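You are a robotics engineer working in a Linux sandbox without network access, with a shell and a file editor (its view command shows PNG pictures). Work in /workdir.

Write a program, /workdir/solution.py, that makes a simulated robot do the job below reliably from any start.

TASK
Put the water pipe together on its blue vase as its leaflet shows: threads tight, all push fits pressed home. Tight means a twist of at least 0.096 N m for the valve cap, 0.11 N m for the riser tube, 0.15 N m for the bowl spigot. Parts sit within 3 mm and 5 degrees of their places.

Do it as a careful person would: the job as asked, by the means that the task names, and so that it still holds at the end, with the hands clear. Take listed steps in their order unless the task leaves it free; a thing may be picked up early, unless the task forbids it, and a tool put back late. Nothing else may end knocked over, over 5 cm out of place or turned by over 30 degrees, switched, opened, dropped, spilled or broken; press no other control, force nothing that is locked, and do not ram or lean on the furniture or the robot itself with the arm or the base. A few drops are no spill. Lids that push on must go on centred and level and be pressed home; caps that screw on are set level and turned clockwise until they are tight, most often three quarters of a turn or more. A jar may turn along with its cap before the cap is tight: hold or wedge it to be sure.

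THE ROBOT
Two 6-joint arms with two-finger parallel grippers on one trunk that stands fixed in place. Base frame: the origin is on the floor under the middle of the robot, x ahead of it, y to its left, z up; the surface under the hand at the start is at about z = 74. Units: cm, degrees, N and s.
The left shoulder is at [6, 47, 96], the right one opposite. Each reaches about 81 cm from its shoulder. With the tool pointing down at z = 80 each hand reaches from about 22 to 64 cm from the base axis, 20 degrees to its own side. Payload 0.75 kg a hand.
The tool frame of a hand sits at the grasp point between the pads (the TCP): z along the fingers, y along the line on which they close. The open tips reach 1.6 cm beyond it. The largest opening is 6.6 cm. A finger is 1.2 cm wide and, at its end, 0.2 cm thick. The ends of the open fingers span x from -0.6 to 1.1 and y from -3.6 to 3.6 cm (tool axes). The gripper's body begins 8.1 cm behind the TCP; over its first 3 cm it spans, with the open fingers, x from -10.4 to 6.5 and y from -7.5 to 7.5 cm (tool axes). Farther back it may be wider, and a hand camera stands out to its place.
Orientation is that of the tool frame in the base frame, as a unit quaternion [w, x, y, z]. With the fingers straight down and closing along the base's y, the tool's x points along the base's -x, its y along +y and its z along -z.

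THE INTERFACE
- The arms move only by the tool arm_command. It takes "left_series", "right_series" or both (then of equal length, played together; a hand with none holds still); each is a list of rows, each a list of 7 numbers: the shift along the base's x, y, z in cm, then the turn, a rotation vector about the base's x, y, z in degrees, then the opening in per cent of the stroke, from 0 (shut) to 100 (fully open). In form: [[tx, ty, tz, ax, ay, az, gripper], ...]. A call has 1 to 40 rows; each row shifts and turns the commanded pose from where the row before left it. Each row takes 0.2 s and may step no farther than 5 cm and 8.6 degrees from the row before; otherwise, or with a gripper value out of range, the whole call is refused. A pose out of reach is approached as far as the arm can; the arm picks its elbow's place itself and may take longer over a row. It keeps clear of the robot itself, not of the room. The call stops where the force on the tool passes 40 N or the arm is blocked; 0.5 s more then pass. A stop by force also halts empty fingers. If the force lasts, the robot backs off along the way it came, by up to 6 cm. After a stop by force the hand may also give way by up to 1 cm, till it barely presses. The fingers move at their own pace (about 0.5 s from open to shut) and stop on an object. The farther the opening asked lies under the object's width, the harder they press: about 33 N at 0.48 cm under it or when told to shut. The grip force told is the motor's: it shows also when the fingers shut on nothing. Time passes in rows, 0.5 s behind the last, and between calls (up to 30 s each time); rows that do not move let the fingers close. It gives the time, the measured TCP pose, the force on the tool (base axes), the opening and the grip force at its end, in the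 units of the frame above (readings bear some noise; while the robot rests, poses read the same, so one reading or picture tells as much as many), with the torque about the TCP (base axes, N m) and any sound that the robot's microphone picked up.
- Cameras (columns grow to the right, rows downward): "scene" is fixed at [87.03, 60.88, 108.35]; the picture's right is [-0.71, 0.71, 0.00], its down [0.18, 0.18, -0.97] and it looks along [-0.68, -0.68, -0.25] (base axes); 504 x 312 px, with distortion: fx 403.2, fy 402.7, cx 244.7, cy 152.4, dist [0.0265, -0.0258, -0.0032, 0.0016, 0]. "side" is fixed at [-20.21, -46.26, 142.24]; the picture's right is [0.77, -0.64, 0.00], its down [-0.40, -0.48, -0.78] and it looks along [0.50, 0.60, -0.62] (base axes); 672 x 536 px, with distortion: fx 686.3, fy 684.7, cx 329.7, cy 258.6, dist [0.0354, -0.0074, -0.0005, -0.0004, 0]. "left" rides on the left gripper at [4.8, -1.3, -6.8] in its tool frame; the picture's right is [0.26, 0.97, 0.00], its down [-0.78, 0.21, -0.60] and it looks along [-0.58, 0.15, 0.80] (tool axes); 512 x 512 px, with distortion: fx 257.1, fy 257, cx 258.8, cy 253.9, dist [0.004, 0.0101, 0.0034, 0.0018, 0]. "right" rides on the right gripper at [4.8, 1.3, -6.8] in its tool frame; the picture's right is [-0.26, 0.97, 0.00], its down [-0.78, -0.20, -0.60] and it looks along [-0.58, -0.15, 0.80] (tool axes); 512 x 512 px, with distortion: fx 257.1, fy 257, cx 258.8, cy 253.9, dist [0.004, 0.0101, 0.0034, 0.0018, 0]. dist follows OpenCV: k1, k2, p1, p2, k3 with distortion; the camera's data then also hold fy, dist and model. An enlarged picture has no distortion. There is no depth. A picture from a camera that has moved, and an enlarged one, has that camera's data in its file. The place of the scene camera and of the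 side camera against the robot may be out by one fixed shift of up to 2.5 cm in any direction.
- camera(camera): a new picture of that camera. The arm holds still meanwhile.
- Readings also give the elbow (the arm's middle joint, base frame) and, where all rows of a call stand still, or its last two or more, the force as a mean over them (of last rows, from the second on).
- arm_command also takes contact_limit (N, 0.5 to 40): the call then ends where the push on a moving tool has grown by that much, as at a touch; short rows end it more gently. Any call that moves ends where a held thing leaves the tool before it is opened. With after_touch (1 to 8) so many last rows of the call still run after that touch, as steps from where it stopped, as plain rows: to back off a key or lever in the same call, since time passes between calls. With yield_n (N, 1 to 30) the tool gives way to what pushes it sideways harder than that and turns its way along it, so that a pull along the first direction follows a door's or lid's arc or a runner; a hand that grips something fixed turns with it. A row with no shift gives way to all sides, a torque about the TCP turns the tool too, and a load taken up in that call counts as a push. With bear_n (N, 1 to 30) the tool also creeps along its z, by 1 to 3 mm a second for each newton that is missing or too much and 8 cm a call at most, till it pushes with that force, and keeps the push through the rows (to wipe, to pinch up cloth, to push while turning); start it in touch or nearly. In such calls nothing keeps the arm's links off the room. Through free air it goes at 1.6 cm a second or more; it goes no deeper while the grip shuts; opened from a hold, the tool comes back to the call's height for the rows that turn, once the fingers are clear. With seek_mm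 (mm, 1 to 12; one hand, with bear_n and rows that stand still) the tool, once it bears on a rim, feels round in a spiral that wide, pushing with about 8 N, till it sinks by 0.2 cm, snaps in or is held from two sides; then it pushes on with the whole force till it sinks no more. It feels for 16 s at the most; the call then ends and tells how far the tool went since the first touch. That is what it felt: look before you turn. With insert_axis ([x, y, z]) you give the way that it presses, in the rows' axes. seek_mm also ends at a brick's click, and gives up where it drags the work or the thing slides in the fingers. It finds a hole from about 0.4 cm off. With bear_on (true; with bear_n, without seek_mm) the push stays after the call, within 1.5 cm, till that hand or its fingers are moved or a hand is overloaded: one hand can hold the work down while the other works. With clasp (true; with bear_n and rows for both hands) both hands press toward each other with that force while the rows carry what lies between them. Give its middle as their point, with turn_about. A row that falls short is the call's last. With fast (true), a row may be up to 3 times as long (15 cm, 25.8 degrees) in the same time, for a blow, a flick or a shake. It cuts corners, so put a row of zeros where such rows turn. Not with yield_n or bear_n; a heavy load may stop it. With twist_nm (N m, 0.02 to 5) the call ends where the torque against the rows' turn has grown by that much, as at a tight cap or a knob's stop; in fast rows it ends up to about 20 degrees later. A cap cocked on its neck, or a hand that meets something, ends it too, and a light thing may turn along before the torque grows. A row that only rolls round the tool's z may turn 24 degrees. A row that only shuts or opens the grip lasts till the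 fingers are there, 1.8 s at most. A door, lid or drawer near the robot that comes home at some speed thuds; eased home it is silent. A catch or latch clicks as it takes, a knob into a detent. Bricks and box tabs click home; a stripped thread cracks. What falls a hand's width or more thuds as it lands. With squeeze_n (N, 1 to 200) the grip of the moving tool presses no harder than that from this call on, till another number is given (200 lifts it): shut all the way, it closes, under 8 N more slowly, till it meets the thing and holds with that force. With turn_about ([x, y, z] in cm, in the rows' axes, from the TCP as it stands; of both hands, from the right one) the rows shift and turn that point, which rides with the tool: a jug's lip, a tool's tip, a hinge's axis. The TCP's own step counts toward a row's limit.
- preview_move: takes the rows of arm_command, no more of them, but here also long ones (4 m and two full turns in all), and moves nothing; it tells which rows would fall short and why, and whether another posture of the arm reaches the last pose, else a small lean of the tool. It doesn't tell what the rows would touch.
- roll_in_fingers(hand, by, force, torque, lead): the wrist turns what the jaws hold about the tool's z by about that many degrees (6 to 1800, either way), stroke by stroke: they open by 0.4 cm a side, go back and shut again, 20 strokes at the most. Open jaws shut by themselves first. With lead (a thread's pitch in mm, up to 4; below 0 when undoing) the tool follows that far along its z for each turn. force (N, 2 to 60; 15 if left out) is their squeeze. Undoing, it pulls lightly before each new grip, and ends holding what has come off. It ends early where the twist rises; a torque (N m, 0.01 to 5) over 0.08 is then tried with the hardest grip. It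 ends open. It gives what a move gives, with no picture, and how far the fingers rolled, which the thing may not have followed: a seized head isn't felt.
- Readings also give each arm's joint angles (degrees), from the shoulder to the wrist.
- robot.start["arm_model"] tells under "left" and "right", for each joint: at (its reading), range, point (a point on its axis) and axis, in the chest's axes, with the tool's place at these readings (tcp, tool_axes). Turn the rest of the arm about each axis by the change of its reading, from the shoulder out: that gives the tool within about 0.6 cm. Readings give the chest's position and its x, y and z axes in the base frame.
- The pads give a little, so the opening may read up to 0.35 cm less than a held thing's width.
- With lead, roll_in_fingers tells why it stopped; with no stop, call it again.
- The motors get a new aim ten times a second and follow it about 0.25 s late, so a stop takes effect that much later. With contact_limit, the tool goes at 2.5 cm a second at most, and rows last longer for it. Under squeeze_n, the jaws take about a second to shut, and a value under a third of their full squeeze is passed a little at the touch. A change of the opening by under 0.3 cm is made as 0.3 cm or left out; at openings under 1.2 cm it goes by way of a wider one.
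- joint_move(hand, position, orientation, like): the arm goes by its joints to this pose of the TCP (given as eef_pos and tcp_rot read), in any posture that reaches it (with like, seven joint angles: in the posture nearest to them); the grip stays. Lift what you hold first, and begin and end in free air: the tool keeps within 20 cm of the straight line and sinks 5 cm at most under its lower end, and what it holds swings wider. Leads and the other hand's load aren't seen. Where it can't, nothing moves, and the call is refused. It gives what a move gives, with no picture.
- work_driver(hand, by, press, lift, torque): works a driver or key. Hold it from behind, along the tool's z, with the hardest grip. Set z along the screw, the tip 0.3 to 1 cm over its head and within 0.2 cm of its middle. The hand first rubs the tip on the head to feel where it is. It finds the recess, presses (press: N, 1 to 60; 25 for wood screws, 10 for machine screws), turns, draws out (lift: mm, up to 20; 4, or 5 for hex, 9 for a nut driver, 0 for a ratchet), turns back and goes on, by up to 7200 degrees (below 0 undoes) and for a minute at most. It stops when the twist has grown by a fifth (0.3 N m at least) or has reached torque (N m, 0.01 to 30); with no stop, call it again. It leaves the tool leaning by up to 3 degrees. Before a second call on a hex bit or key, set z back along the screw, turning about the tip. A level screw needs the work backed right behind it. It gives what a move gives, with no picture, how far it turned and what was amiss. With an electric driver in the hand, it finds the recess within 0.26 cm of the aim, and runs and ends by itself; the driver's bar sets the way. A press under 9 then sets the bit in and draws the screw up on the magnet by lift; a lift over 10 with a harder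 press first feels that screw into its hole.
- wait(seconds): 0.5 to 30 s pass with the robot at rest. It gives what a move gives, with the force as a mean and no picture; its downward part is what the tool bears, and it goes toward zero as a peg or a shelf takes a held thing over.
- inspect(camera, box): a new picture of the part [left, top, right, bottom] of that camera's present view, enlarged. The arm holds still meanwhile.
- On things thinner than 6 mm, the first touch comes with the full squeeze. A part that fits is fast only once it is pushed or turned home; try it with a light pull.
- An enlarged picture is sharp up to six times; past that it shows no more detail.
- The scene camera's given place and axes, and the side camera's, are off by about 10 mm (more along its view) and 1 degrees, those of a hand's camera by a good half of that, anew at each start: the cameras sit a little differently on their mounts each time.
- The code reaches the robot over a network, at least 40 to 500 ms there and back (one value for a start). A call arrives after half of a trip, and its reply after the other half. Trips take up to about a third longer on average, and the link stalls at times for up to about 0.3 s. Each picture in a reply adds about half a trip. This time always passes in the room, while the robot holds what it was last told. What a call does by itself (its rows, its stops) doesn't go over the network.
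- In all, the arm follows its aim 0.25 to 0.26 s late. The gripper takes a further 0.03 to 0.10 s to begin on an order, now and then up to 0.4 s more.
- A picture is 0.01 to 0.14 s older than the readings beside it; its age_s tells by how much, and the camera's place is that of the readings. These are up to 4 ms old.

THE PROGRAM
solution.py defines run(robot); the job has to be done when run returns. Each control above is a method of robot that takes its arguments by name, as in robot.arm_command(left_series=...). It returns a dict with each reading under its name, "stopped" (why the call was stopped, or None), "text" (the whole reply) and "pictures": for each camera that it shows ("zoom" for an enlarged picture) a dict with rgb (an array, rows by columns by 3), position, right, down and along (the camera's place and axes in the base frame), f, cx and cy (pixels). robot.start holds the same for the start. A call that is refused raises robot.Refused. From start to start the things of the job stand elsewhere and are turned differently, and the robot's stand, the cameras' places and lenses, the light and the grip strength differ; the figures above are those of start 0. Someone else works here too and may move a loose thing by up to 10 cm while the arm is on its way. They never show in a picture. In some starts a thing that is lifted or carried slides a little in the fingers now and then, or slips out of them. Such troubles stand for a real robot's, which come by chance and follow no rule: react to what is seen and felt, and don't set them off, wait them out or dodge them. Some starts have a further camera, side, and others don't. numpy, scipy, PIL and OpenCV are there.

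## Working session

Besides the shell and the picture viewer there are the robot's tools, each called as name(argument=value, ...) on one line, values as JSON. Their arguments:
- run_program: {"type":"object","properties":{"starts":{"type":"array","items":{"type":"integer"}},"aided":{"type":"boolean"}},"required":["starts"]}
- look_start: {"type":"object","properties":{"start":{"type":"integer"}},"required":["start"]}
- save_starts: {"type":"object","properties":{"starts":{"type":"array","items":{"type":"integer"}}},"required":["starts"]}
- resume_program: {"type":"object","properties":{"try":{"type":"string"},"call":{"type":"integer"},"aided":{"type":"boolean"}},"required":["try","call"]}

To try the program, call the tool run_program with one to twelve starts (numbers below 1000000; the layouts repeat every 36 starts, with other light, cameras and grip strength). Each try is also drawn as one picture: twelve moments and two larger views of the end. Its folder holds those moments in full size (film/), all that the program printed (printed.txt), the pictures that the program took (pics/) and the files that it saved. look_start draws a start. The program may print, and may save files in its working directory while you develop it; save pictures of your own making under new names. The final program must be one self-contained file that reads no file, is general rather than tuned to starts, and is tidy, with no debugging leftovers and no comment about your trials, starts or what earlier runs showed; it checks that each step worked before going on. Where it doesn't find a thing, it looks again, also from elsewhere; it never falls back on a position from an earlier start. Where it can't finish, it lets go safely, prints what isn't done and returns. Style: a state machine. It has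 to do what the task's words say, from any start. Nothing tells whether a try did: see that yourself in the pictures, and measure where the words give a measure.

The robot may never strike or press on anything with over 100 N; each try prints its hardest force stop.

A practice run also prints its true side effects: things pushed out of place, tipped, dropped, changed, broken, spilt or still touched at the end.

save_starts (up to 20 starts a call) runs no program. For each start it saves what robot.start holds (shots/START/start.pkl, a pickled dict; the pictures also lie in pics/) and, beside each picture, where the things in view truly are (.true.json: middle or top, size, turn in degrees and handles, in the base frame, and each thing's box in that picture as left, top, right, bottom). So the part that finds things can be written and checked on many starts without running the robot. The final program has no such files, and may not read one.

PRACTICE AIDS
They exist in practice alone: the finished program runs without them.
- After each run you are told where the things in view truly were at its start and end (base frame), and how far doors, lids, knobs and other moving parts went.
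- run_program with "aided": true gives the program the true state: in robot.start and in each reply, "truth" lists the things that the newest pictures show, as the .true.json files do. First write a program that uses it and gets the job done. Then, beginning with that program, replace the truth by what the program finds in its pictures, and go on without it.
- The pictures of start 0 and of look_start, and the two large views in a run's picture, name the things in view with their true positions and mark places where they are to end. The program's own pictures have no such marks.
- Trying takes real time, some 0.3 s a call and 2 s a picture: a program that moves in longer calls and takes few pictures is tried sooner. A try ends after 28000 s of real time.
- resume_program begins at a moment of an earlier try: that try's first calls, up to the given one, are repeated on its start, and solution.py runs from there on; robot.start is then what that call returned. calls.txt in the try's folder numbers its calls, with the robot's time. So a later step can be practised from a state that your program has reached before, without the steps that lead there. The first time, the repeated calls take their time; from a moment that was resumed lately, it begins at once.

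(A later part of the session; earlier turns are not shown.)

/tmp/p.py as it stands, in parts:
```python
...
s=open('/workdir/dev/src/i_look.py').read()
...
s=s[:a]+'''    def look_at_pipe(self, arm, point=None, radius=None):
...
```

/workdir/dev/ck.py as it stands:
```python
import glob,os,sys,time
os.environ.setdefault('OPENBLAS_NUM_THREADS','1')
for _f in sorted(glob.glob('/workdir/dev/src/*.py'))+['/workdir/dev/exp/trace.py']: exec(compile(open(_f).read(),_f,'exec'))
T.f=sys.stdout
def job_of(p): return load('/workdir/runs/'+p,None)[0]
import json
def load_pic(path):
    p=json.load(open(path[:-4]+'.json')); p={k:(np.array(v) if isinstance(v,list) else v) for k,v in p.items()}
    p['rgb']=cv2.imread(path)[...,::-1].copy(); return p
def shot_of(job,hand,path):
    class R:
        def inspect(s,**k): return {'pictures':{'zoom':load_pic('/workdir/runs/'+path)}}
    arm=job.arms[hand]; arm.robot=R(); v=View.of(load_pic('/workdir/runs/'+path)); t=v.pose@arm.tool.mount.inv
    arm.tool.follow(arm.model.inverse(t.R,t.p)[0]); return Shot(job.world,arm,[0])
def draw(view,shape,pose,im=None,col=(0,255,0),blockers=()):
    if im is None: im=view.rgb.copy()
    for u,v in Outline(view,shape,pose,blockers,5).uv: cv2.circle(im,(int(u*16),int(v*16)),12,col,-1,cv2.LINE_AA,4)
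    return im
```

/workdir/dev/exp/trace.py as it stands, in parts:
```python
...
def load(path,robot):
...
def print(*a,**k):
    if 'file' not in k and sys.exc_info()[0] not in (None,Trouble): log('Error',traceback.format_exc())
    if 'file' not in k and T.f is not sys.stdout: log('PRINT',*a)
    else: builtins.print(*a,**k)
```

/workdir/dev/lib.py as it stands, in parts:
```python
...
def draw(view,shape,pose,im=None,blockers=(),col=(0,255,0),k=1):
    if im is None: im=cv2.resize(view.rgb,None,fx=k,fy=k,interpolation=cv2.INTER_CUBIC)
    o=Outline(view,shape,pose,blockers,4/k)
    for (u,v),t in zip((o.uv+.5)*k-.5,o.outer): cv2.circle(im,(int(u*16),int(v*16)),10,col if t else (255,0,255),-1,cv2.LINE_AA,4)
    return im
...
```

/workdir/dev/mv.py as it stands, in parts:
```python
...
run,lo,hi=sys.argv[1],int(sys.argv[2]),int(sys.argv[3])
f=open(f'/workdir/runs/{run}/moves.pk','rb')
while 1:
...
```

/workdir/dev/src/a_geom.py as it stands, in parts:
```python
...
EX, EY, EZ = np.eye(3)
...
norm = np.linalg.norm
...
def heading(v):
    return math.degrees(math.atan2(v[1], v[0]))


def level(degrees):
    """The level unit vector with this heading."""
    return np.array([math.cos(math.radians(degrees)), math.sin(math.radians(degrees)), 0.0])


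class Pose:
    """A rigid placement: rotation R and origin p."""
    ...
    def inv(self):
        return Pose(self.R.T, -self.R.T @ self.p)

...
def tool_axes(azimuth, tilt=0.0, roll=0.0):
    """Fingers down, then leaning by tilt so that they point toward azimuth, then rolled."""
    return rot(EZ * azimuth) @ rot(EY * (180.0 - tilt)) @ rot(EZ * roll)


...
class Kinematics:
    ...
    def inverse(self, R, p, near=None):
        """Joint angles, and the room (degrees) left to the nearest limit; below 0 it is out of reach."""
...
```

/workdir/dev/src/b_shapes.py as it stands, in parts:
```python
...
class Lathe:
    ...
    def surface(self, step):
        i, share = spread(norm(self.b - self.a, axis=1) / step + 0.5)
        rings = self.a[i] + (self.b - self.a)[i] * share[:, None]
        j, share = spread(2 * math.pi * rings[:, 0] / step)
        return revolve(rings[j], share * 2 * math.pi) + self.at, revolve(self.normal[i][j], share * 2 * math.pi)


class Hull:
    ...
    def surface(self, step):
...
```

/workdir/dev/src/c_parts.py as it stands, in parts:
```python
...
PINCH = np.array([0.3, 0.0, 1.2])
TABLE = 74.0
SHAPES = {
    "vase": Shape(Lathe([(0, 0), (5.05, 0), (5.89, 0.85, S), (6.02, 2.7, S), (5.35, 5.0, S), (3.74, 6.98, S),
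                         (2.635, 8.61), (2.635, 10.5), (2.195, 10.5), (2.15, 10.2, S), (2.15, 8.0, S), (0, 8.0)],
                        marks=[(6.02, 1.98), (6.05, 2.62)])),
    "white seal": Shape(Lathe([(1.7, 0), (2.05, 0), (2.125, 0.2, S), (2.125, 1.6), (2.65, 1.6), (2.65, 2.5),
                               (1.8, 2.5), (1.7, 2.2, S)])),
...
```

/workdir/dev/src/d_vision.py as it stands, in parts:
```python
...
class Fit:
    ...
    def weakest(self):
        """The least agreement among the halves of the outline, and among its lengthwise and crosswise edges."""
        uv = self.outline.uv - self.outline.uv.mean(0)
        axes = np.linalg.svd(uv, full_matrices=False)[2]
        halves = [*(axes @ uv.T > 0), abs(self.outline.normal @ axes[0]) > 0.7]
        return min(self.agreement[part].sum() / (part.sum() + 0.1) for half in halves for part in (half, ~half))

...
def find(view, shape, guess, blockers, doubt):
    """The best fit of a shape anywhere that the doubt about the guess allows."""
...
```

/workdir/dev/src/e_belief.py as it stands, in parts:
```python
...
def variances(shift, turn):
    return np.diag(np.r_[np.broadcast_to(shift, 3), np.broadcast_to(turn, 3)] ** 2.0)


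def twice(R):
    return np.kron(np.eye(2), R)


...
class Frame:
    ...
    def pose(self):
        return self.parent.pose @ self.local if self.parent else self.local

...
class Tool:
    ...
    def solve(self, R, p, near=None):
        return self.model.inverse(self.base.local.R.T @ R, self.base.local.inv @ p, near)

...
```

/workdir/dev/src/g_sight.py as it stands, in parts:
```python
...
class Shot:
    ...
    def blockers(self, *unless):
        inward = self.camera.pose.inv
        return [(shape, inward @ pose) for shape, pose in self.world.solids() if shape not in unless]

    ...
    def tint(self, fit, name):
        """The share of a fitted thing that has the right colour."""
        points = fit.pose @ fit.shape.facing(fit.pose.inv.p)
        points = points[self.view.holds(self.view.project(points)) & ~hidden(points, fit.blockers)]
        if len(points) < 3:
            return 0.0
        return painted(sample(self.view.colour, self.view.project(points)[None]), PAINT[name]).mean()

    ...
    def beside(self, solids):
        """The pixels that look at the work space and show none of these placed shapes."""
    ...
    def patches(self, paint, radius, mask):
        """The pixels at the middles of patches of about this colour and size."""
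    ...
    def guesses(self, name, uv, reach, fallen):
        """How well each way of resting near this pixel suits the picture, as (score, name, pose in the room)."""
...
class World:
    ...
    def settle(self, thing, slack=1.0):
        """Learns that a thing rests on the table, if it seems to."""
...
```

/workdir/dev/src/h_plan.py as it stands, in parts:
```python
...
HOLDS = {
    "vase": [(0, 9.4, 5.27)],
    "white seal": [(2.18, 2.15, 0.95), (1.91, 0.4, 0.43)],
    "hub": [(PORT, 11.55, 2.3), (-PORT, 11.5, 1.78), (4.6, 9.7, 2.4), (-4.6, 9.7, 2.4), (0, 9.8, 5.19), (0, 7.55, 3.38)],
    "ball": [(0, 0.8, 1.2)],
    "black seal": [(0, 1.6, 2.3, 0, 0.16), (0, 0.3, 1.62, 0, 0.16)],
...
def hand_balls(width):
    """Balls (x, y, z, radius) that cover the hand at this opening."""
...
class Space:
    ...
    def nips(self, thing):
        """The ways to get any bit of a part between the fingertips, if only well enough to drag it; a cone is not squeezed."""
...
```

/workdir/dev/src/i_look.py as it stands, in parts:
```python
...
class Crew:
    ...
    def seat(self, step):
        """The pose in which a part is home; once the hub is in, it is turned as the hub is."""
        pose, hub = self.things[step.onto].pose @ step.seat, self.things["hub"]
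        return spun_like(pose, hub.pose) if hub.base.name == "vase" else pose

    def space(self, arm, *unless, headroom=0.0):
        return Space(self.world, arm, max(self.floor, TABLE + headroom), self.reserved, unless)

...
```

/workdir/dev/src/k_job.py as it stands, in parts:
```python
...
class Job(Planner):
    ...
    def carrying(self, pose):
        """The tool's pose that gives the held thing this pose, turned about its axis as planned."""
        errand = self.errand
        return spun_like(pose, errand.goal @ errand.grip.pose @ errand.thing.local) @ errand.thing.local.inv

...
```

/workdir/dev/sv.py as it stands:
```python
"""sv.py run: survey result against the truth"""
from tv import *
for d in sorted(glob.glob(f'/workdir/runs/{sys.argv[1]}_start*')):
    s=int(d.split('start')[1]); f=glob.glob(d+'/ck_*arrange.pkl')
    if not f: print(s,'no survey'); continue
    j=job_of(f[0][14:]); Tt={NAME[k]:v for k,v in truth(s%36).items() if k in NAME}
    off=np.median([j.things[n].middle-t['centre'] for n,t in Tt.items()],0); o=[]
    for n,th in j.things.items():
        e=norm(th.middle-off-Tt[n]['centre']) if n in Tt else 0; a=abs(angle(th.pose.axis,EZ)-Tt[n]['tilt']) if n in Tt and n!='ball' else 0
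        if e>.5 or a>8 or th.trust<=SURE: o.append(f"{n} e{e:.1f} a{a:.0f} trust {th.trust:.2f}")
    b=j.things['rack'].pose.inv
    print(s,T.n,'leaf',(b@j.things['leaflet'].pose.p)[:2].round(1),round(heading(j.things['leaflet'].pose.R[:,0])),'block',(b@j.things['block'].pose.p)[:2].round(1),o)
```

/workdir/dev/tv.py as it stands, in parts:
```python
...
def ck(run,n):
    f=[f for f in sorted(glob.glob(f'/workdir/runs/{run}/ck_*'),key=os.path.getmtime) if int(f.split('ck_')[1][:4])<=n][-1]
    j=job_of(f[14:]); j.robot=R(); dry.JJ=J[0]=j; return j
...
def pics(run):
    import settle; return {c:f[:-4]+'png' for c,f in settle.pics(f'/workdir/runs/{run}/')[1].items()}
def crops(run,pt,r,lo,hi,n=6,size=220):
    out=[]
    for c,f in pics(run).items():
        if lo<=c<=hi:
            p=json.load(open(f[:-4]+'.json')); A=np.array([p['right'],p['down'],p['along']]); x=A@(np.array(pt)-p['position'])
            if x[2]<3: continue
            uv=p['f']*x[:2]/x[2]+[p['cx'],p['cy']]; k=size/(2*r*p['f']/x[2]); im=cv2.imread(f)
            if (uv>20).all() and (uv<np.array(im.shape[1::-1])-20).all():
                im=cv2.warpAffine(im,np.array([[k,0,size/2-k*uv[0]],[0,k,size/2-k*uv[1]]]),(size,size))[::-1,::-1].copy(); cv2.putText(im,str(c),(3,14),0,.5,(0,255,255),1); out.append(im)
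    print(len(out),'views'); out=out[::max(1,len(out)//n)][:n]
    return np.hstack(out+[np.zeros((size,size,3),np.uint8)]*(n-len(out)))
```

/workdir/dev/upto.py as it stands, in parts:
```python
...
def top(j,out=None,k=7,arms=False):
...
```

```bash
cd /workdir/dev; for d in ../runs/04[012]_start*; do grep -m1 -A14 "STATE take ball" $d/log.txt > /dev/null && (echo -n "${d##*/} "; grep -m1 "ERRAND.* ball" $d/log.txt | awk '{printf "%s ", $(NF-1)}'; grep -m1 "ball ok.* loc" $d/log.txt | sed 's/.*loc//' | cut -c1-24 | tr '\n' ' '; awk '/STATE take ball/{f=1} /STATE carry ball/{f=0} f&&/ w [01]\.[0-9]* [23][0-9]/' $d/log.txt | sed 's/.* w //' | cut -c1-5 | tr '\n' ' '; echo); done; cat > q_tmp.py <<'E'
from tv import *
for run,n in (('042_start90',594),):
    j=ck(run,n); e=j.errand; step=j.todo[0]
    tool=j.carrying(j.seat(step))
    print(run,n,'tool',tool.p,'axis',tool.axis,'x',tool.R[:,0],'w',e.arm.width)
    for name in ('hose spigot','valve cap','hub','black seal'):
        th=j.things[name]; pts=tool.inv@(th.pose@th.shape.surface(0.1)[0])
        b=hand_balls(round(e.arm.width,1)); d=cdist(pts,b[:,:3])-b[:,3]
        i,k=np.unravel_index(d.argmin(),d.shape)
        print('  ',name,'gap',d.min().round(2),'pt',pts[i],'ball',b[k])
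E
python3 q_tmp.py
```

```text
040_start37 0.07  [0.43 0.01 2.06] TRUE [ 1.02  1.02  
040_start38 0.15  [0.28 0.01 1.91] TRUE [ 1.05  1.05  
040_start40 11.99  [0.51 0.01 2.02] TRUE [ 1.03  1.03  
040_start41 47.86  [-0.4   0.02  1.72] TRU 1.03  1.03  
040_start43 36.09  [0.86 0.02 1.98] TRUE [ 1.32  1.28  1.04  1.04  
040_start44 23.98  [0.55 0.   1.91] TRUE [ 1.02  1.02  
040_start49 24.05  [ 0.62 -0.    2.  ] TRU 1.01  1.01  
040_start6 23.99  [ 0.67 -0.01  1.88] TRU 1.03  1.03  
041_start13 24.0  [ 0.55 -0.01  1.99] TRU 1.26  1.04  1.04  
041_start45 35.99  [0.76 0.01 1.91] TRUE [ 1.02  1.02  
041_start47 36.09  [0.98 0.03 1.97] TRUE [ 1.31  1.02  1.02  
041_start49 24.04  [0.74 0.   2.  ] TRUE [ 1.01  1.01  
041_start51 47.87  [ 0.94 -0.02  1.85] TRU 1.3 3 1.02  1.02  
041_start52 48.03  [-0.47  0.02  1.7 ] TRU 1.3 3 1.01  1.01  
041_start54 0.07  [0.42 0.   2.06] TRUE [ 1.01  1.01  
041_start58 48.0  [-0.44  0.03  1.81] TRU 1.38  1.02  1.02  
041_start59 48.05  [ 0.76 -0.01  1.7 ] TRU 1.28  1.03  1.03  
041_start6 24.11  [0.52 0.   1.92] TRUE [ 1.03  1.03  
041_start61 48.05  [ 0.99 -0.01  1.78] TRU 1.01  1.01  
042_start100 0.13  [0.29 0.01 2.06] TRUE [ 1.03  1.03  
042_start102 23.9  [0.86 0.   1.86] TRUE [ 1.01  1.01  
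042_start75 23.96  [0.6  0.01 2.  ] TRUE [ 1.04  1.04  
042_start81 35.86  [ 0.31 -0.01  1.94] TRU 0.0 2 1.01  1.01  
042_start87 47.89  [ 1.13 -0.    1.8 ] TRU 1.36  1.01  1.01  
042_start88 35.88  [0.68 0.01 1.91] TRUE [ 1.29  1.04  1.04  
042_start90 24.0  [0.8  0.02 2.09] TRUE [ 1.3 3 1.04  1.04  
042_start91 59.78  [ 1.11 -0.    1.63] TRU 1.05  1.05  
042_start96 24.14  [ 0.66 -0.01  1.95] TRU 1.04  1.04  
042_start98 48.0  [-0.43  0.03  1.83] TRU 1.29  1.04  1.04  
042_start90 594 tool [33.35 13.9  91.25] axis [ 0.19  0.93 -0.32] x [-0.06 -0.31 -0.95] w 0.88
   hose spigot gap -0.03 pt [ 1.34 -0.95 -2.7 ] ball [ 1.1  -1.66 -2.6   0.79]
   valve cap gap 2.67 pt [0.44 0.16 4.24] ball [0.32 0.56 1.5  0.1 ]
   hub gap 1.32 pt [ 3.05 -1.09 -2.04] ball [ 1.1  -1.66 -2.6   0.79]
   black seal gap 0.55 pt [ 2.29 -1.11 -2.35] ball [ 1.1  -1.66 -2.6   0.79]
```

```bash
cd /workdir/dev; cat > q_tmp.py <<'E'
from tv import *
j=ck('042_start99',239); hub=j.things['hub']
print('hub',hub.pose.p,hub.middle,hub.pose.R.round(2)); print('rack',j.things['rack'].pose.p,heading(j.things['rack'].pose.R[:,0])); print('leaf',j.things['leaflet'].pose.p,heading(j.things['leaflet'].pose.R[:,0]))
for x,z,*_ in HOLDS['hub']: print((x,z),hub.pose@np.array([x,0,z]))
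for arm in j.arms:
    print(arm.hand,arm.model.shoulder)
    for tilt in (30,40,50,56,62,68,74):
        best=0
        for d in np.arange(55,85,.25):
            a=heading(hub.middle-arm.model.shoulder); p=arm.model.shoulder*[1,1,0]+d*level(a)+(TABLE+1)*EZ
            for roll in (0,180):
                R=tool_axes(a,tilt,roll); q,room=arm.tool.solve(R,p-R@PINCH)
                if room>0: best=max(best,d)
        print('  tilt',tilt,best, end='')
    print(); print([round(norm((hub.pose@np.array([x,0,z])-arm.model.shoulder)[:2]),1) for x,z,*_ in HOLDS['hub']])
    t=time.time(); n=j.space(arm).nips(hub); print(len(n),time.time()-t)
    n=j.space(arm,j.things['rack']).nips(hub); print('no rack',len(n))
cv2.imwrite('/tmp/t.png',top(j,k=10))
E
python3 q_tmp.py; grep -n "def tool_axes" -A8 src/a_geom.py; grep -n "def inverse" -A32 src/a_geom.py
```

```text
hub [72.18 10.19 76.48] [68.83  5.15 76.48] [[ 0.82 -0.13 -0.55]
 [-0.55  0.09 -0.83]
 [ 0.16  0.99 -0.  ]]
rack [49.03  9.68 73.95] -0.6346598285810874
leaf [80.4 -1.  74. ] -4.0
(4.11, 11.55) [69.18 -1.68 77.12]
(-4.11, 11.5) [62.44  2.85 75.83]
(4.6, 9.7) [70.6 -0.4 77.2]
(-4.6, 9.7) [63.03  4.62 75.75]
(0, 9.8) [66.76  2.03 76.48]
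(0, 7.55) [68.01  3.9  76.48]
left [ 6.01 47.   96.  ]
  tilt 30 70.0  tilt 40 72.25  tilt 50 74.0  tilt 56 74.5  tilt 62 74.75  tilt 68 74.25  tilt 74 73.5
[np.float64(79.7), np.float64(71.6), np.float64(80.1), np.float64(71.0), np.float64(75.6), np.float64(75.5)]
0 1.5139658451080322
no rack 169
right [  6.01 -47.    96.  ]
  tilt 30 69.0  tilt 40 71.5  tilt 50 73.25  tilt 56 73.75  tilt 62 73.75  tilt 68 73.5  tilt 74 72.75
[np.float64(77.7), np.float64(75.3), np.float64(79.6), np.float64(76.9), np.float64(78.1), np.float64(80.2)]
0 0.4834253787994385
no rack 0
114:def tool_axes(azimuth, tilt=0.0, roll=0.0):
115-    """Fingers down, then leaning by tilt so that they point toward azimuth, then rolled."""
116-    return rot(EZ * azimuth) @ rot(EY * (180.0 - tilt)) @ rot(EZ * roll)
117-
118-
119-def turns(axis, a):
120-    """A stack of rotations by the angles a (radians) about y (axis 1) or z (axis 2)."""
121-    R = np.zeros(np.shape(a) + (3, 3))
122-    i, j = (2, 0) if axis == 1 else (0, 1)
186:    def inverse(self, R, p, near=None):
187-        """Joint angles, and the room (degrees) left to the nearest limit; below 0 it is out of reach."""
188-        w = p - self.hand * R[..., 2] - self.shoulder
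189-        out, far = np.hypot(w[..., 0], w[..., 1]), norm(w, axis=-1)
190-        bend = np.arccos(np.clip((far ** 2 - self.upper ** 2 - self.fore ** 2) / (2 * self.upper * self.fore), -1, 1))
191-        lean = np.arctan2(out, w[..., 2]) - np.arctan2(self.fore * np.sin(bend), self.upper + self.fore * np.cos(bend))
192-        waist = np.arctan2(w[..., 1], w[..., 0])
193-        M = np.swapaxes(turns(2, waist) @ turns(1, lean + bend), -1, -2) @ R
194-        roll = np.arctan2(M[..., 1, 2], M[..., 0, 2])
195-        pitch = np.arccos(np.clip(M[..., 2, 2], -1, 1))
196-        spin = np.arctan2(M[..., 1, 0] - M[..., 0, 1], M[..., 0, 0] + M[..., 1, 1]) - roll
197-        q = wrap(np.degrees(np.stack([waist, lean - self.crank, bend + self.crank, roll, pitch, spin], -1)) * self.signs)
198-        flipped = wrap(q * [1, 1, 1, 1, -1, 1] + [0, 0, 0, 180, 0, 180])
199-        aim = 0.0 if near is None else np.asarray(near)[..., 3]
200-        q = np.where((abs(flipped[..., 3] - aim) < abs(q[..., 3] - aim))[..., None], flipped, q)
201-        room = np.minimum(q - self.limits[:, 0], self.limits[:, 1] - q).min(-1)
202-        return q, np.minimum(room, np.degrees(bend) - 10.0 - 10.0 * np.maximum(far - self.upper - self.fore, 0))
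```

View /workdir/runs/042_start99/film.png

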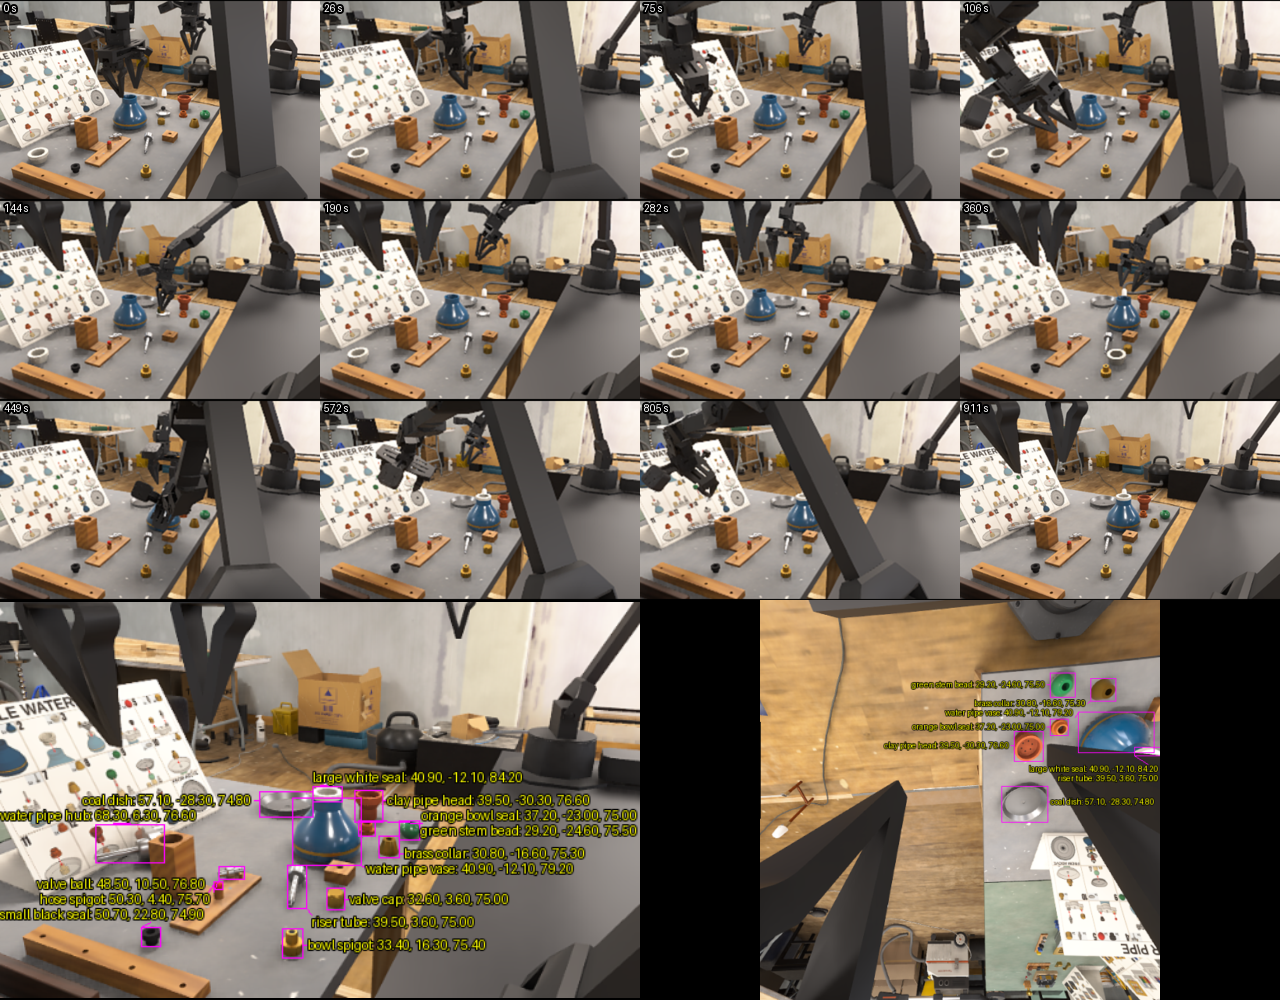

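```bash
cd /workdir/dev
python3 sv.py 042 | cut -c1-220; grep "FOUND" ../runs/042_start100/log.txt | cut -c1-120 | head -30; cat > q_tmp.py <<'E'
from tv import *
P=pics('042_start100'); j=ck('042_start100',130)
b=j.things['ball'].middle; print(b, j.things['hub'].middle, j.things['rack'].trust)
cv2.imwrite('/tmp/t.png',np.vstack([crops('042_start100',[52,8,76],12,0,60,6),crops('042_start100',[52,8,76],12,60,130,6)]))
E
grep -m3 "STATE" ../runs/042_start100/log.txt;  grep -m2 "ball ok" ../runs/042_start100/log.txt; python3 q_tmp.py
```

```text
100 161 leaf [70.  5.] -2 block [43.4 25.7] ['rack e0.0 a0 trust 0.00', 'block e0.0 a0 trust -0.00']
102 149 leaf [ 29.9 -21.5] 4 block [-13.5 -14.5] ['white seal e1.1 a0 trust 1.91', 'hub e1.1 a1 trust 0.47', 'ball e0.7 a0 trust 1.31', 'black seal e0.8 a0 trust 0.96', 'valve cap e0.8 a0 trust 1.28', 'hose spigot e1.0 a
75 101 leaf [ 34.1 -11.2] -4 block [-13.5 -14.6] []
81 99 leaf [ 26.1 -10.7] 4 block [-13.6 -14.6] ['dish e0.6 a0 trust 1.13', 'bowl spigot e0.5 a0 trust 0.79', 'head e0.5 a0 trust 0.46']
87 136 leaf [ 33.1 -13.6] 2 block [-13.5 -14.5] []
88 164 leaf [ 32.3 -17.8] -6 block [-13.5 -14.5] ['hose spigot e82.3 a90 trust 0.00']
90 104 leaf [ 30.5 -20.9] 0 block [-13.5 -14.6] ['white seal e0.6 a0 trust 1.57', 'hub e1.5 a0 trust 0.56', 'ball e0.9 a0 trust 1.09', 'black seal e1.4 a0 trust 1.31', 'valve cap e0.9 a0 trust 0.80', 'hose spigot e0.7 a0
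91 187 leaf [ 33.8 -19.1] -4 block [-13.6 -14.5] ['vase e0.5 a0 trust 1.20', 'white seal e99.0 a0 trust 0.00', 'hub e0.9 a0 trust 0.55', 'ball e0.7 a0 trust 2.11', 'valve cap e0.6 a0 trust 1.33', 'hose spigot e0.5 a0 tru
96 101 leaf [ 32.2 -25.5] 0 block [-13.4 -14.4] []
98 115 leaf [ 31.6 -25. ] 0 block [-13.5 -14.5] ['hub e0.8 a1 trust 0.59', 'ball e0.5 a0 trust 1.27', 'valve cap e0.6 a0 trust 0.47', 'riser e0.5 a0 trust 0.53', 'bowl spigot e0.5 a0 trust 0.93']
99 93 leaf [ 31.5 -10.4] -4 block [-13.6 -14.5] ['white seal e0.5 a0 trust 0.56', 'hub e0.5 a0 trust 0.51']
13   FOUND r vase 0.6 weak 0.58 [40.94  7.07 79.26] t0.3 TRUE [40.5, 7.0, 79.2] t0 y-90
14   FOUND r bead 0.79 weak 0.75 [28.53 -4.71 75.61] t0.4 TRUE [28.1, -5.5, 75.5] t0 y31
15   FOUND r orange seal 0.81 weak 0.79 [36.83 -6.06 74.91] t0.5 TRUE [36.6, -6.5, 75.0] t0 y-92
21   FOUND r dish 0.89 weak 0.85 [50.14 -8.92 74.79] t0.5 TRUE [50.2, -9.0, 74.8] t0 y-115
23   FOUND r riser 0.65 weak 0.49 [55.69 13.65 74.9 ] t97.9 TRUE [55.0, 13.5, 75.0] t99 y-11
41   FOUND l valve cap 0.71 weak 0.66 [25.77 22.88 75.01] t0.6 TRUE [25.3, 22.8, 75.0] t0 y-54
44   FOUND l bowl spigot 0.69 weak 0.65 [27.07 29.86 75.37] t0.3 TRUE [26.2, 29.2, 75.4] t0 y-26
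46   FOUND l lid 0.77 weak 0.73 [27.06  3.25 75.56] t0.3 TRUE [26.4, 2.7, 75.6] t0 y174
50   FOUND l hose spigot 0.49 weak 0.37 [32.02 13.88 74.99] t90.2 TRUE [31.3, 13.3, 74.9] t90 y38
51   FOUND l hose spigot 0.49 weak 0.37 [32.02 13.88 74.99] t90.2 TRUE [31.3, 13.3, 74.9] t90 y38
52   FOUND l white seal 0.9 weak 0.88 [33.24 21.67 75.27] t0.3 TRUE [32.5, 21.1, 75.2] t0 y-124
58   FOUND l block 0.54 weak 0.47 [43.64 25.49 75.3 ] t17.9
60   FOUND l ball 0.9 weak 0.91 [39.43 26.17 76.17] t0.0 TRUE [38.5, 25.5, 76.8] t0 y-90
71   FOUND l block 0.55 weak 0.44 [43.27 25.83 75.32] t10.0
76   FOUND l collar 0.81 weak 0.73 [51.67  3.78 75.45] t0.3 TRUE [51.3, 3.6, 75.3] t0 y1
78   FOUND l black seal 0.81 weak 0.8 [57.45 27.95 74.87] t0.3 TRUE [57.1, 27.8, 74.9] t0 y-174
88   FOUND l hub 0.63 weak 0.56 [46.73 25.71 80.38] t1.0 TRUE [46.5, 25.5, 80.3] t0 y-90
100   FOUND r head 0.78 weak 0.67 [ 30.   -19.79  76.74] t0.3 TRUE [29.5, -20.1, 76.6] t0 y-139
838   FOUND l collar 0.72 weak 0.73 [56.86  1.21 75.27] t0.1 TRUE [56.6, 0.7, 75.3] t0 y1
0 STATE survey white seal 0s cpu 1 99M
161 STATE arrange white seal 316s cpu 125 226M
161 STATE choose white seal 316s cpu 125 226M
292   check l ball ok 0.78 1.0 1 [38.95 25.9  76.99] t0.1 TRUE [38.5, 25.5, 76.8] t0 y-90
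294   check l ball ok 0.83 1.0 1 [38.95 25.85 76.94] t0.1 TRUE [38.5, 25.5, 76.8] t0 y-90
[0.  0.  0.6] [0.   0.   6.05] 0.0
9 views
21 views
```

```bash
cd /workdir/dev; cat > q_tmp.py <<'E'
from tv import *
run='042_start100'; P=pics(run); j=ck(run,161); ims=[]
true=Pose(np.eye(3),[39.0,25.9,74])
for c,f in P.items():
    if c>161: break
    p=json.load(open(f[:-4]+'.json')); A=np.array([p['right'],p['down'],p['along']]); x=A@(true@SHAPES['rack'].middle-p['position'])
    uv=p['f']*x[:2]/max(x[2],.1)+[p['cx'],p['cy']]
    im=cv2.imread(f)
    if x[2]>3 and (uv>20).all() and (uv<np.array(im.shape[1::-1])-20).all() and 'zoom' in f and p['f']/x[2]<40:
        best=None
        for h in (0,1):
            try: s=shot_of(j,h,f[14:])
            except Exception as e: continue
            if norm(s.camera.pose.p-p['position'])<2.5 and j.arms[h].tool.model.inverse(j.arms[h].tool.pose.R,j.arms[h].tool.pose.p)[1]>-5:
                cam=s.camera.pose; doubt=twice(cam.R.T)@variances([.5,.5,.9],5.)@twice(cam.R)
                fit=find(s.view,SHAPES['rack'],cam.inv@true,s.blockers(SHAPES['rack']),doubt)
                mask=s.beside(s.blockers()); leads=[s.guesses('rack',uv,4.0,False)[0] for uv in s.patches('wood',5.0,mask)]
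                print(c,h,'fit',round(fit.score,2),'weak',round(fit.weakest(),2),'share',round(fit.share,2),'tint',round(s.tint(fit,'rack'),2),(cam@fit.pose).p,[(round(l[0],2),l[2].p[:2].round()) for l in leads])
                ims.append(cv2.resize(draw(s.view,SHAPES['rack'],fit.pose)[...,::-1],(320,320))[::-1,::-1]); break
ims=ims[:12]; ims+=[0*ims[0]]*(-len(ims)%4)
cv2.imwrite('/tmp/t.png',np.vstack([np.hstack(ims[i:i+4]) for i in range(0,len(ims),4)]))
E
python3 q_tmp.py
```

```text
Traceback (most recent call last):
  File "/workdir/dev/q_tmp.py", line 14, in <module>
    if norm(s.camera.pose.p-p['position'])<2.5 and j.arms[h].tool.model.inverse(j.arms[h].tool.pose.R,j.arms[h].tool.pose.p)[1]>-5:
            ^^^^^^^^
AttributeError: 'FS' object has no attribute 'camera'
```

View /tmp/t.png

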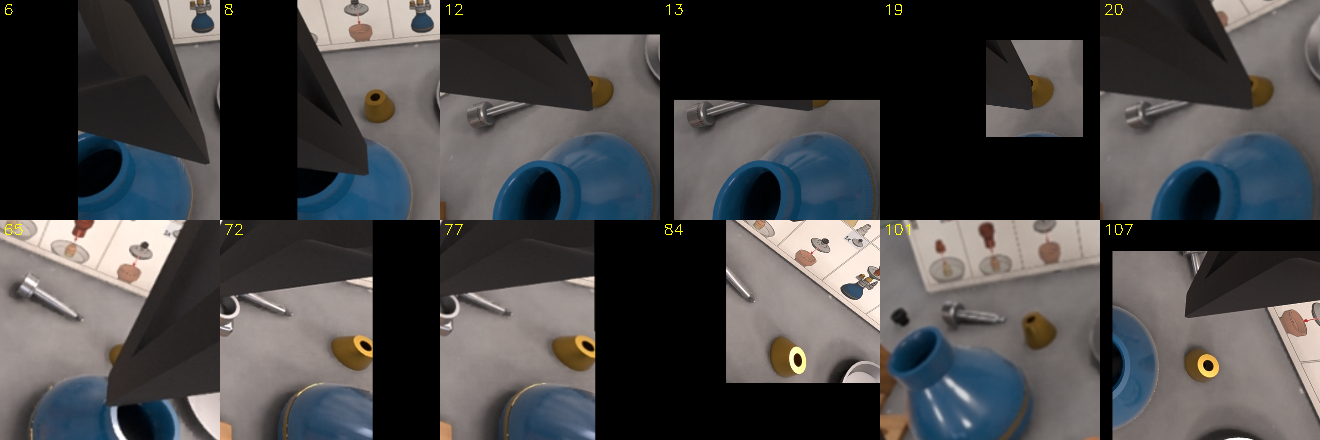

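```bash
cd /workdir/dev; cat > q_tmp.py <<'E'
from ck import *
import settle
run='042_start100'; P={c:f[:-4]+'png' for c,f in settle.pics(f'/workdir/runs/{run}/')[1].items()}; j=job_of(run+'/ck_0161_arrange.pkl'); ims=[]
true=Pose(np.eye(3),[39.0,25.9,74])
for c,f in P.items():
    if c>161: break
    p=json.load(open(f[:-4]+'.json')); A=np.array([p['right'],p['down'],p['along']]); x=A@(true@SHAPES['rack'].middle-p['position'])
    uv=p['f']*x[:2]/max(x[2],.1)+[p['cx'],p['cy']]
    im=cv2.imread(f)
    if x[2]>3 and (uv>20).all() and (uv<np.array(im.shape[1::-1])-20).all() and 'zoom' in f and p['f']/x[2]<40:
        for h in (0,):
            s=shot_of(j,h,f[14:])
            if norm(s.camera.pose.p-p['position'])<2.5:
                cam=s.camera.pose; doubt=twice(cam.R.T)@variances([.5,.5,.9],5.)@twice(cam.R)
                fit=find(s.view,SHAPES['rack'],cam.inv@true,s.blockers(SHAPES['rack']),doubt)
                mask=s.beside(s.blockers()); leads=[s.guesses('rack',uv,4.0,False)[0] for uv in s.patches('wood',5.0,mask)]
                print(c,h,'fit',round(fit.score,2),'weak',round(fit.weakest(),2),'share',round(fit.share,2),'tint',round(s.tint(fit,'rack'),2),(cam@fit.pose).p,[(round(l[0],2),l[2].p[:2].round()) for l in leads])
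                ims.append(cv2.resize(draw(s.view,SHAPES['rack'],fit.pose)[...,::-1],(320,320))[::-1,::-1]); break
ims=ims[:12]; ims+=[0*ims[0]]*(-len(ims)%4)
cv2.imwrite('/tmp/t.png',np.vstack([np.hstack(ims[i:i+4]) for i in range(0,len(ims),4)]))
E
python3 q_tmp.py
```

```text
39 0 fit 0.62 weak 0.5 share 0.62 tint 1.0 [38.88 25.95 73.83] [(0.5, array([39., 26.])), (0.46, array([39., 26.])), (0.32, array([39., 21.]))]
40 0 fit 0.63 weak 0.51 share 0.61 tint 1.0 [38.87 25.94 73.84] [(0.5, array([39., 26.])), (0.44, array([39., 26.])), (0.32, array([39., 18.]))]
42 0 fit 0.63 weak 0.49 share 0.61 tint 1.0 [38.9  25.97 73.76] [(0.5, array([39., 26.])), (0.42, array([39., 26.])), (0.33, array([39., 18.]))]
43 0 fit 0.65 weak 0.49 share 0.56 tint 1.0 [38.87 25.96 73.81] [(0.47, array([39., 26.])), (0.47, array([39., 26.])), (0.3, array([39., 21.])), (0.24, array([31., 16.]))]
54 0 fit 0.7 weak 0.49 share 0.49 tint 1.0 [38.83 25.92 73.88] [(0.42, array([39., 25.])), (0.19, array([29., 10.])), (0.64, array([39., 26.])), (0.37, array([39., 26.])), (0.36, array([39., 21.]))]
56 0 fit 0.68 weak 0.51 share 0.67 tint 1.0 [38.84 25.91 73.83] [(0.2, array([29.,  9.])), (0.57, array([39., 26.])), (0.55, array([39., 26.])), (0.52, array([39., 26.])), (0.4, array([39., 21.]))]
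58 0 fit 0.65 weak 0.5 share 0.72 tint 1.0 [38.84 25.92 73.79] [(0.58, array([39., 26.])), (0.58, array([39., 26.])), (0.14, array([42., 43.])), (0.42, array([39., 26.])), (0.33, array([39., 21.]))]
59 0 fit 0.64 weak 0.51 share 0.72 tint 1.0 [38.86 25.94 73.8 ] [(0.6, array([39., 26.])), (0.58, array([39., 26.])), (0.14, array([42., 43.])), (0.35, array([39., 21.])), (0.39, array([39., 26.]))]
63 0 fit 0.66 weak 0.51 share 0.72 tint 1.0 [38.86 25.95 73.82] [(0.6, array([39., 26.])), (0.58, array([39., 26.])), (0.13, array([42., 43.])), (0.34, array([39., 21.])), (0.42, array([39., 26.]))]
64 0 fit 0.67 weak 0.51 share 0.72 tint 1.0 [38.85 25.95 73.82] [(0.6, array([39., 26.])), (0.58, array([39., 26.])), (0.14, array([42., 43.])), (0.33, array([39., 21.])), (0.43, array([39., 26.]))]
67 0 fit 0.74 weak 0.67 share 0.76 tint 1.0 [38.88 25.79 73.79] [(0.53, array([39., 26.])), (0.32, array([46., 46.])), (0.3, array([38., 26.])), (0.43, array([39., 25.])), (0.59, array([39., 26.]))]
68 0 fit 0.72 weak 0.68 share 0.52 tint 1.0 [38.87 25.76 73.67] [(0.29, array([44., 29.])), (0.34, array([39., 21.])), (0.57, array([39., 26.])), (0.31, array([44., 25.]))]
71 0 fit 0.75 weak 0.69 share 0.75 tint 1.0 [38.89 25.75 73.7 ] [(0.49, array([39., 26.])), (0.18, array([33., 46.])), (0.29, array([39., 25.])), (0.25, array([38., 26.])), (0.18, array([45., 42.]))]
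72 0 fit 0.75 weak 0.7 share 0.76 tint 1.0 [38.89 25.76 73.71] [(0.49, array([39., 26.])), (0.21, array([33., 46.])), (0.3, array([39., 25.])), (0.25, array([38., 26.])), (0.17, array([45., 46.]))]
75 0 fit 0.76 weak 0.71 share 0.75 tint 1.0 [38.88 25.76 73.71] [(0.49, array([39., 26.])), (0.19, array([32., 46.])), (0.3, array([39., 25.])), (0.25, array([38., 26.])), (0.17, array([47., 45.]))]
91 0 fit 0.9 weak 0.0 share 0.1 tint 1.0 [38.93 25.9  73.92] [(0.35, array([34., 46.])), (0.3, array([38., 21.])), (0.27, array([38., 24.])), (0.18, array([29., 46.]))]
136 0 fit 0.82 weak 0.61 share 0.45 tint 1.0 [38.95 25.93 73.8 ] [(0.41, array([39., 22.])), (0.5, array([39., 27.])), (0.43, array([39., 25.])), (0.18, array([26., 16.]))]
137 0 fit 0.82 weak 0.63 share 0.46 tint 1.0 [38.95 25.93 73.8 ] [(0.3, array([39., 25.])), (0.48, array([39., 28.])), (0.38, array([39., 25.])), (0.21, array([29., 15.]))]
139 0 fit 0.83 weak 0.68 share 0.47 tint 1.0 [38.96 25.92 73.79] [(0.34, array([39., 25.])), (0.49, array([39., 25.])), (0.28, array([44., 46.])), (0.33, array([33., 47.])), (0.34, array([38., 25.]))]
140 0 fit 0.81 weak 0.62 share 0.47 tint 1.0 [38.93 25.95 73.83] [(0.33, array([39., 25.])), (0.48, array([39., 25.])), (0.3, array([41., 46.])), (0.3, array([33., 45.])), (0.34, array([39., 25.]))]
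141 0 fit 0.81 weak 0.63 share 0.47 tint 1.0 [38.93 25.95 73.83] [(0.37, array([39., 22.])), (0.46, array([39., 26.])), (0.26, array([47., 47.])), (0.33, array([33., 46.])), (0.29, array([38., 46.]))]
142 0 fit 0.81 weak 0.65 share 0.47 tint 1.0 [38.93 25.96 73.83] [(0.33, array([39., 25.])), (0.48, array([39., 26.])), (0.3, array([42., 46.])), (0.31, array([33., 46.])), (0.33, array([39., 27.]))]
151 0 fit 0.68 weak 0.53 share 0.52 tint 1.0 [38.91 26.05 73.55] [(0.3, array([39., 20.])), (0.34, array([39., 26.])), (0.3, array([45., 25.]))]
```

View /tmp/t.png

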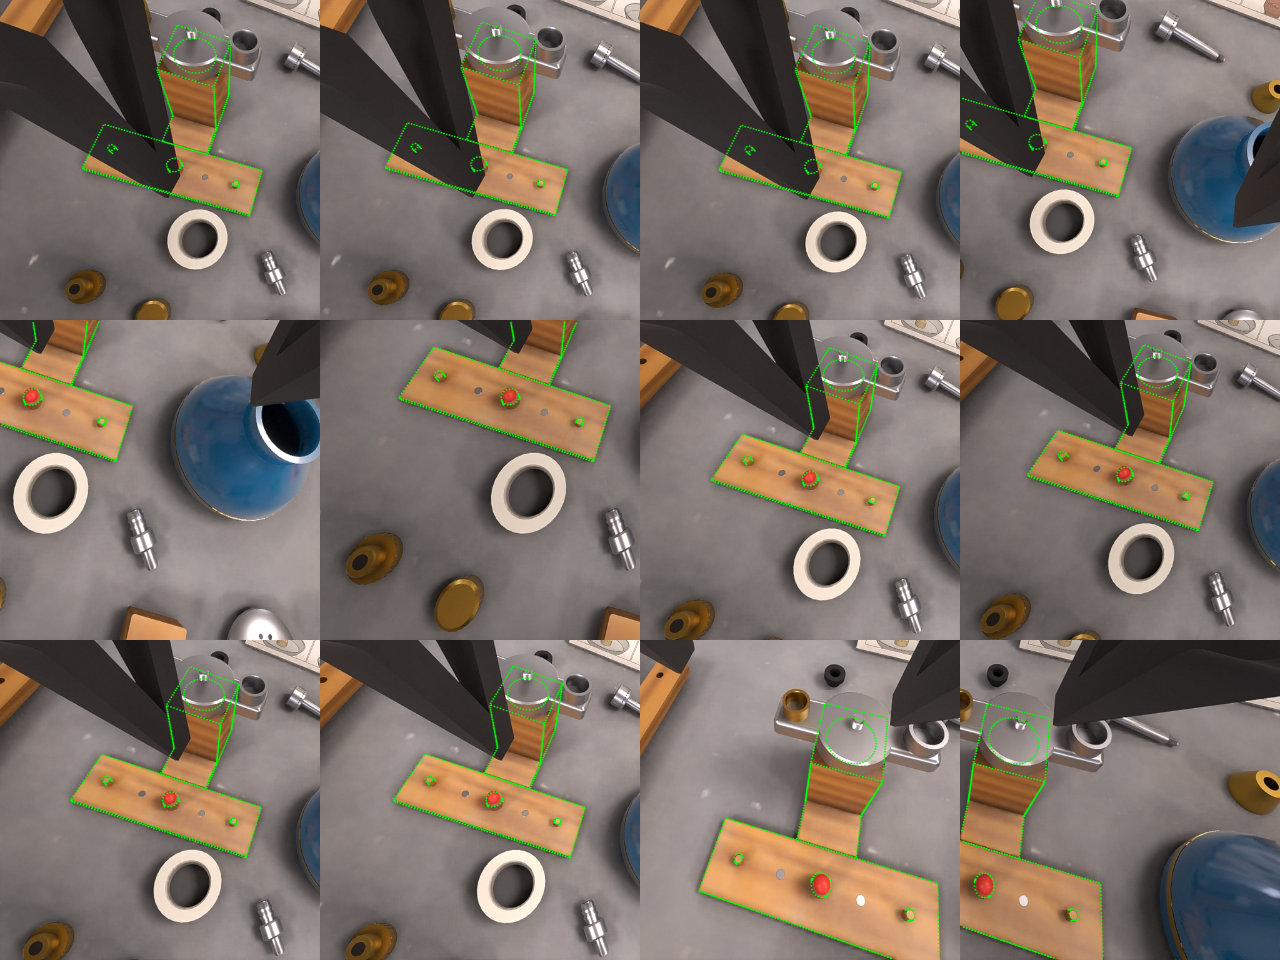

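```bash
cd /workdir/dev; sed -i "s/^true=Pose/j.things['hub'].trust=0\ntrue=Pose/; s/,\[(round(l\[0\],2),l\[2\].p\[:2\].round()) for l in leads\])/,round(fit.outline.length))/; s/mask=s.beside.*$/pass/" q_tmp.py; python3 q_tmp.py | cut -c1-90 | awk 'NR%2'; grep -n "def weakest" -A8 src/d_vision.py; grep "FOUND.*white\|STATE" ../runs/042_start91/log.txt | head -12 | cut -c1-150
```

```text
39 0 fit 0.52 weak 0.32 share 0.81 tint 0.8 [38.89 25.95 73.78] 125
42 0 fit 0.51 weak 0.31 share 0.8 tint 0.8 [38.91 25.97 73.73] 123
54 0 fit 0.7 weak 0.49 share 0.49 tint 1.0 [38.83 25.92 73.88] 75
58 0 fit 0.56 weak 0.35 share 0.9 tint 0.81 [38.84 25.92 73.78] 139
63 0 fit 0.57 weak 0.36 share 0.9 tint 0.81 [38.86 25.95 73.81] 139
67 0 fit 0.62 weak 0.42 share 0.94 tint 0.81 [38.88 25.79 73.78] 129
71 0 fit 0.63 weak 0.47 share 0.94 tint 0.81 [38.89 25.75 73.68] 129
75 0 fit 0.63 weak 0.47 share 0.94 tint 0.81 [38.88 25.76 73.69] 129
136 0 fit 0.82 weak 0.61 share 0.45 tint 1.0 [38.95 25.93 73.8 ] 69
139 0 fit 0.83 weak 0.68 share 0.47 tint 1.0 [38.96 25.92 73.79] 72
141 0 fit 0.81 weak 0.63 share 0.47 tint 1.0 [38.93 25.95 73.83] 72
151 0 fit 0.54 weak 0.24 share 0.69 tint 0.73 [38.94 26.07 73.31] 111
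226:    def weakest(self):
227-        """The least agreement among the halves of the outline, and among its lengthwise and crosswise edges."""
228-        uv = self.outline.uv - self.outline.uv.mean(0)
229-        axes = np.linalg.svd(uv, full_matrices=False)[2]
230-        halves = [*(axes @ uv.T > 0), abs(self.outline.normal @ axes[0]) > 0.7]
231-        return min(self.agreement[part].sum() / (part.sum() + 0.1) for half in halves for part in (half, ~half))
232-
233-    def misfit(self, pose):
234-        """Six numbers, in standard deviations, that tell how badly another pose suits the same edges."""
0 STATE survey white seal 0s cpu 1 99M
187 STATE arrange white seal 304s cpu 150 238M
187 STATE choose white seal 304s cpu 150 238M
212   FOUND l white seal 0.86 weak 0.83 [60.98 26.72 75.35] t0.3 TRUE [60.2, 28.5, 75.2] t0 y-100
212 STATE make_site white seal 345s cpu 159 238M
212 STATE take white seal 345s cpu 184 238M
221 STATE carry white seal 390s cpu 186 238M
221 STATE set_down white seal 390s cpu 186 238M
228 STATE choose white seal 404s cpu 188 238M
233 STATE make_site white seal 409s cpu 188 238M
233 STATE choose white seal 409s cpu 188 238M
233 STATE take white seal 409s cpu 190 238M
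```

```bash
cd /workdir/dev; W=120 ./sm 042_start98 | tail -22 | head -16; for n in head "orange seal" "hose spigot" "black seal" lid; do echo -n "$n: "; grep -h "CONFIRM $n True" ../runs/04[12]_start*/log.txt | awk '{printf "%s/%s ", $(NF-2), $(NF-1)}'; echo; done; grep -n "def corners\|self.corners" src/b_shapes.py
```

```text
949 CONFIRM dish True 0.14 0.19 0
949 ERRAND right bowl spigot 4.95 fit [0. 2.2] tilts 12.0 11.72
958 ERRAND right bowl spigot 2.02 fit [0.12 2.12] tilts 11.87 12.04
978 HOLD 4.03 [4.6 0. 9.7] [-0.95 0. -0.31] 22
1111 PRINT The bowl spigot took a twist of 0.33 N m.
1116 CONFIRM bowl spigot False -0.04 0.15 0
1119 CONFIRM bowl spigot True -0.01 0.38 0
1119 ERRAND right orange seal 6.81 fit [0. 1.6] tilts 23.97 23.76
1130 ERRAND right orange seal 2.9 fit [0.06 1.54] tilts 24.12 24.83
1160 r 4 F[2.1 0.3 18.2] {'heard': 'snap'}
1167 CONFIRM orange seal True 0.0 0.03 0
1167 ERRAND right head 4.13 fit [0. 4.55] tilts 23.98 23.7
1176 ERRAND right head 2.12 fit [0.14 4.53] tilts 23.51 21.79
1207 r 4 F[3.8 4.2 15.4] {'heard': 'snap'}
1208 r 4 F[3.1 3.5 22.] {'heard': 'pop'}
1209 r 3 F[3.3 5.3 24.5] {'heard': 'snap'}
head: 0.01/0.28 0.02/0.23 0.0/0.27 -0.01/0.14 0.08/2.69 0.03/0.16 0.02/0.16 0.03/1.18 -0.01/0.34 0.02/0.74 0.03/0.17 0.02/0.17 0.19/3.03 
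orange seal: -0.02/0.63 0.02/0.14 0.0/0.33 0.02/0.18 0.02/0.31 0.03/0.29 -0.02/0.3 0.03/0.31 0.03/0.4 0.04/0.28 0.03/0.09 -0.0/0.13 0.0/0.03 
hose spigot: -0.01/0.26 0.0/0.26 0.01/0.26 0.01/0.08 0.02/0.31 0.01/0.11 -0.0/0.34 0.01/0.18 0.0/0.08 0.0/0.42 0.0/0.27 0.0/0.2 0.02/0.19 -0.01/0.39 0.03/0.11 0.01/0.23 -0.01/0.48 0.01/0.16 -0.02/0.46 0.01/0.22 
black seal: 0.03/0.34 -0.01/0.32 -0.02/1.19 0.03/0.2 0.01/0.36 0.01/0.2 0.01/0.22 0.01/0.28 -0.08/0.69 -0.0/0.2 0.0/0.44 0.01/1.05 -0.02/0.14 0.03/0.52 0.01/0.47 0.0/0.62 -0.17/0.25 0.01/0.29 0.02/0.15 0.02/0.44 -0.01/0.33 
lid: 0.03/0.47 -0.0/0.55 -0.0/0.41 0.04/0.5 0.04/0.4 -0.01/0.34 0.0/0.91 0.03/0.38 0.01/0.38 0.03/0.4 -0.01/0.58 0.02/0.33 0.02/0.23 
24:        self.corners = revolve(self.profile[i], share * 2 * math.pi) + self.at
83:        self.corners, self.triangles = hull.points, hull.points[hull.simplices]
143:        self.samples, self.corners = {}, np.vstack([solid.corners for solid in solids])
144:        self.height = self.corners[:, 2].max()
145:        self.middle = EZ * (self.corners[:, 2].min() + self.height) / 2
146:        self.radius = norm(self.corners - self.middle, axis=1).max()
```

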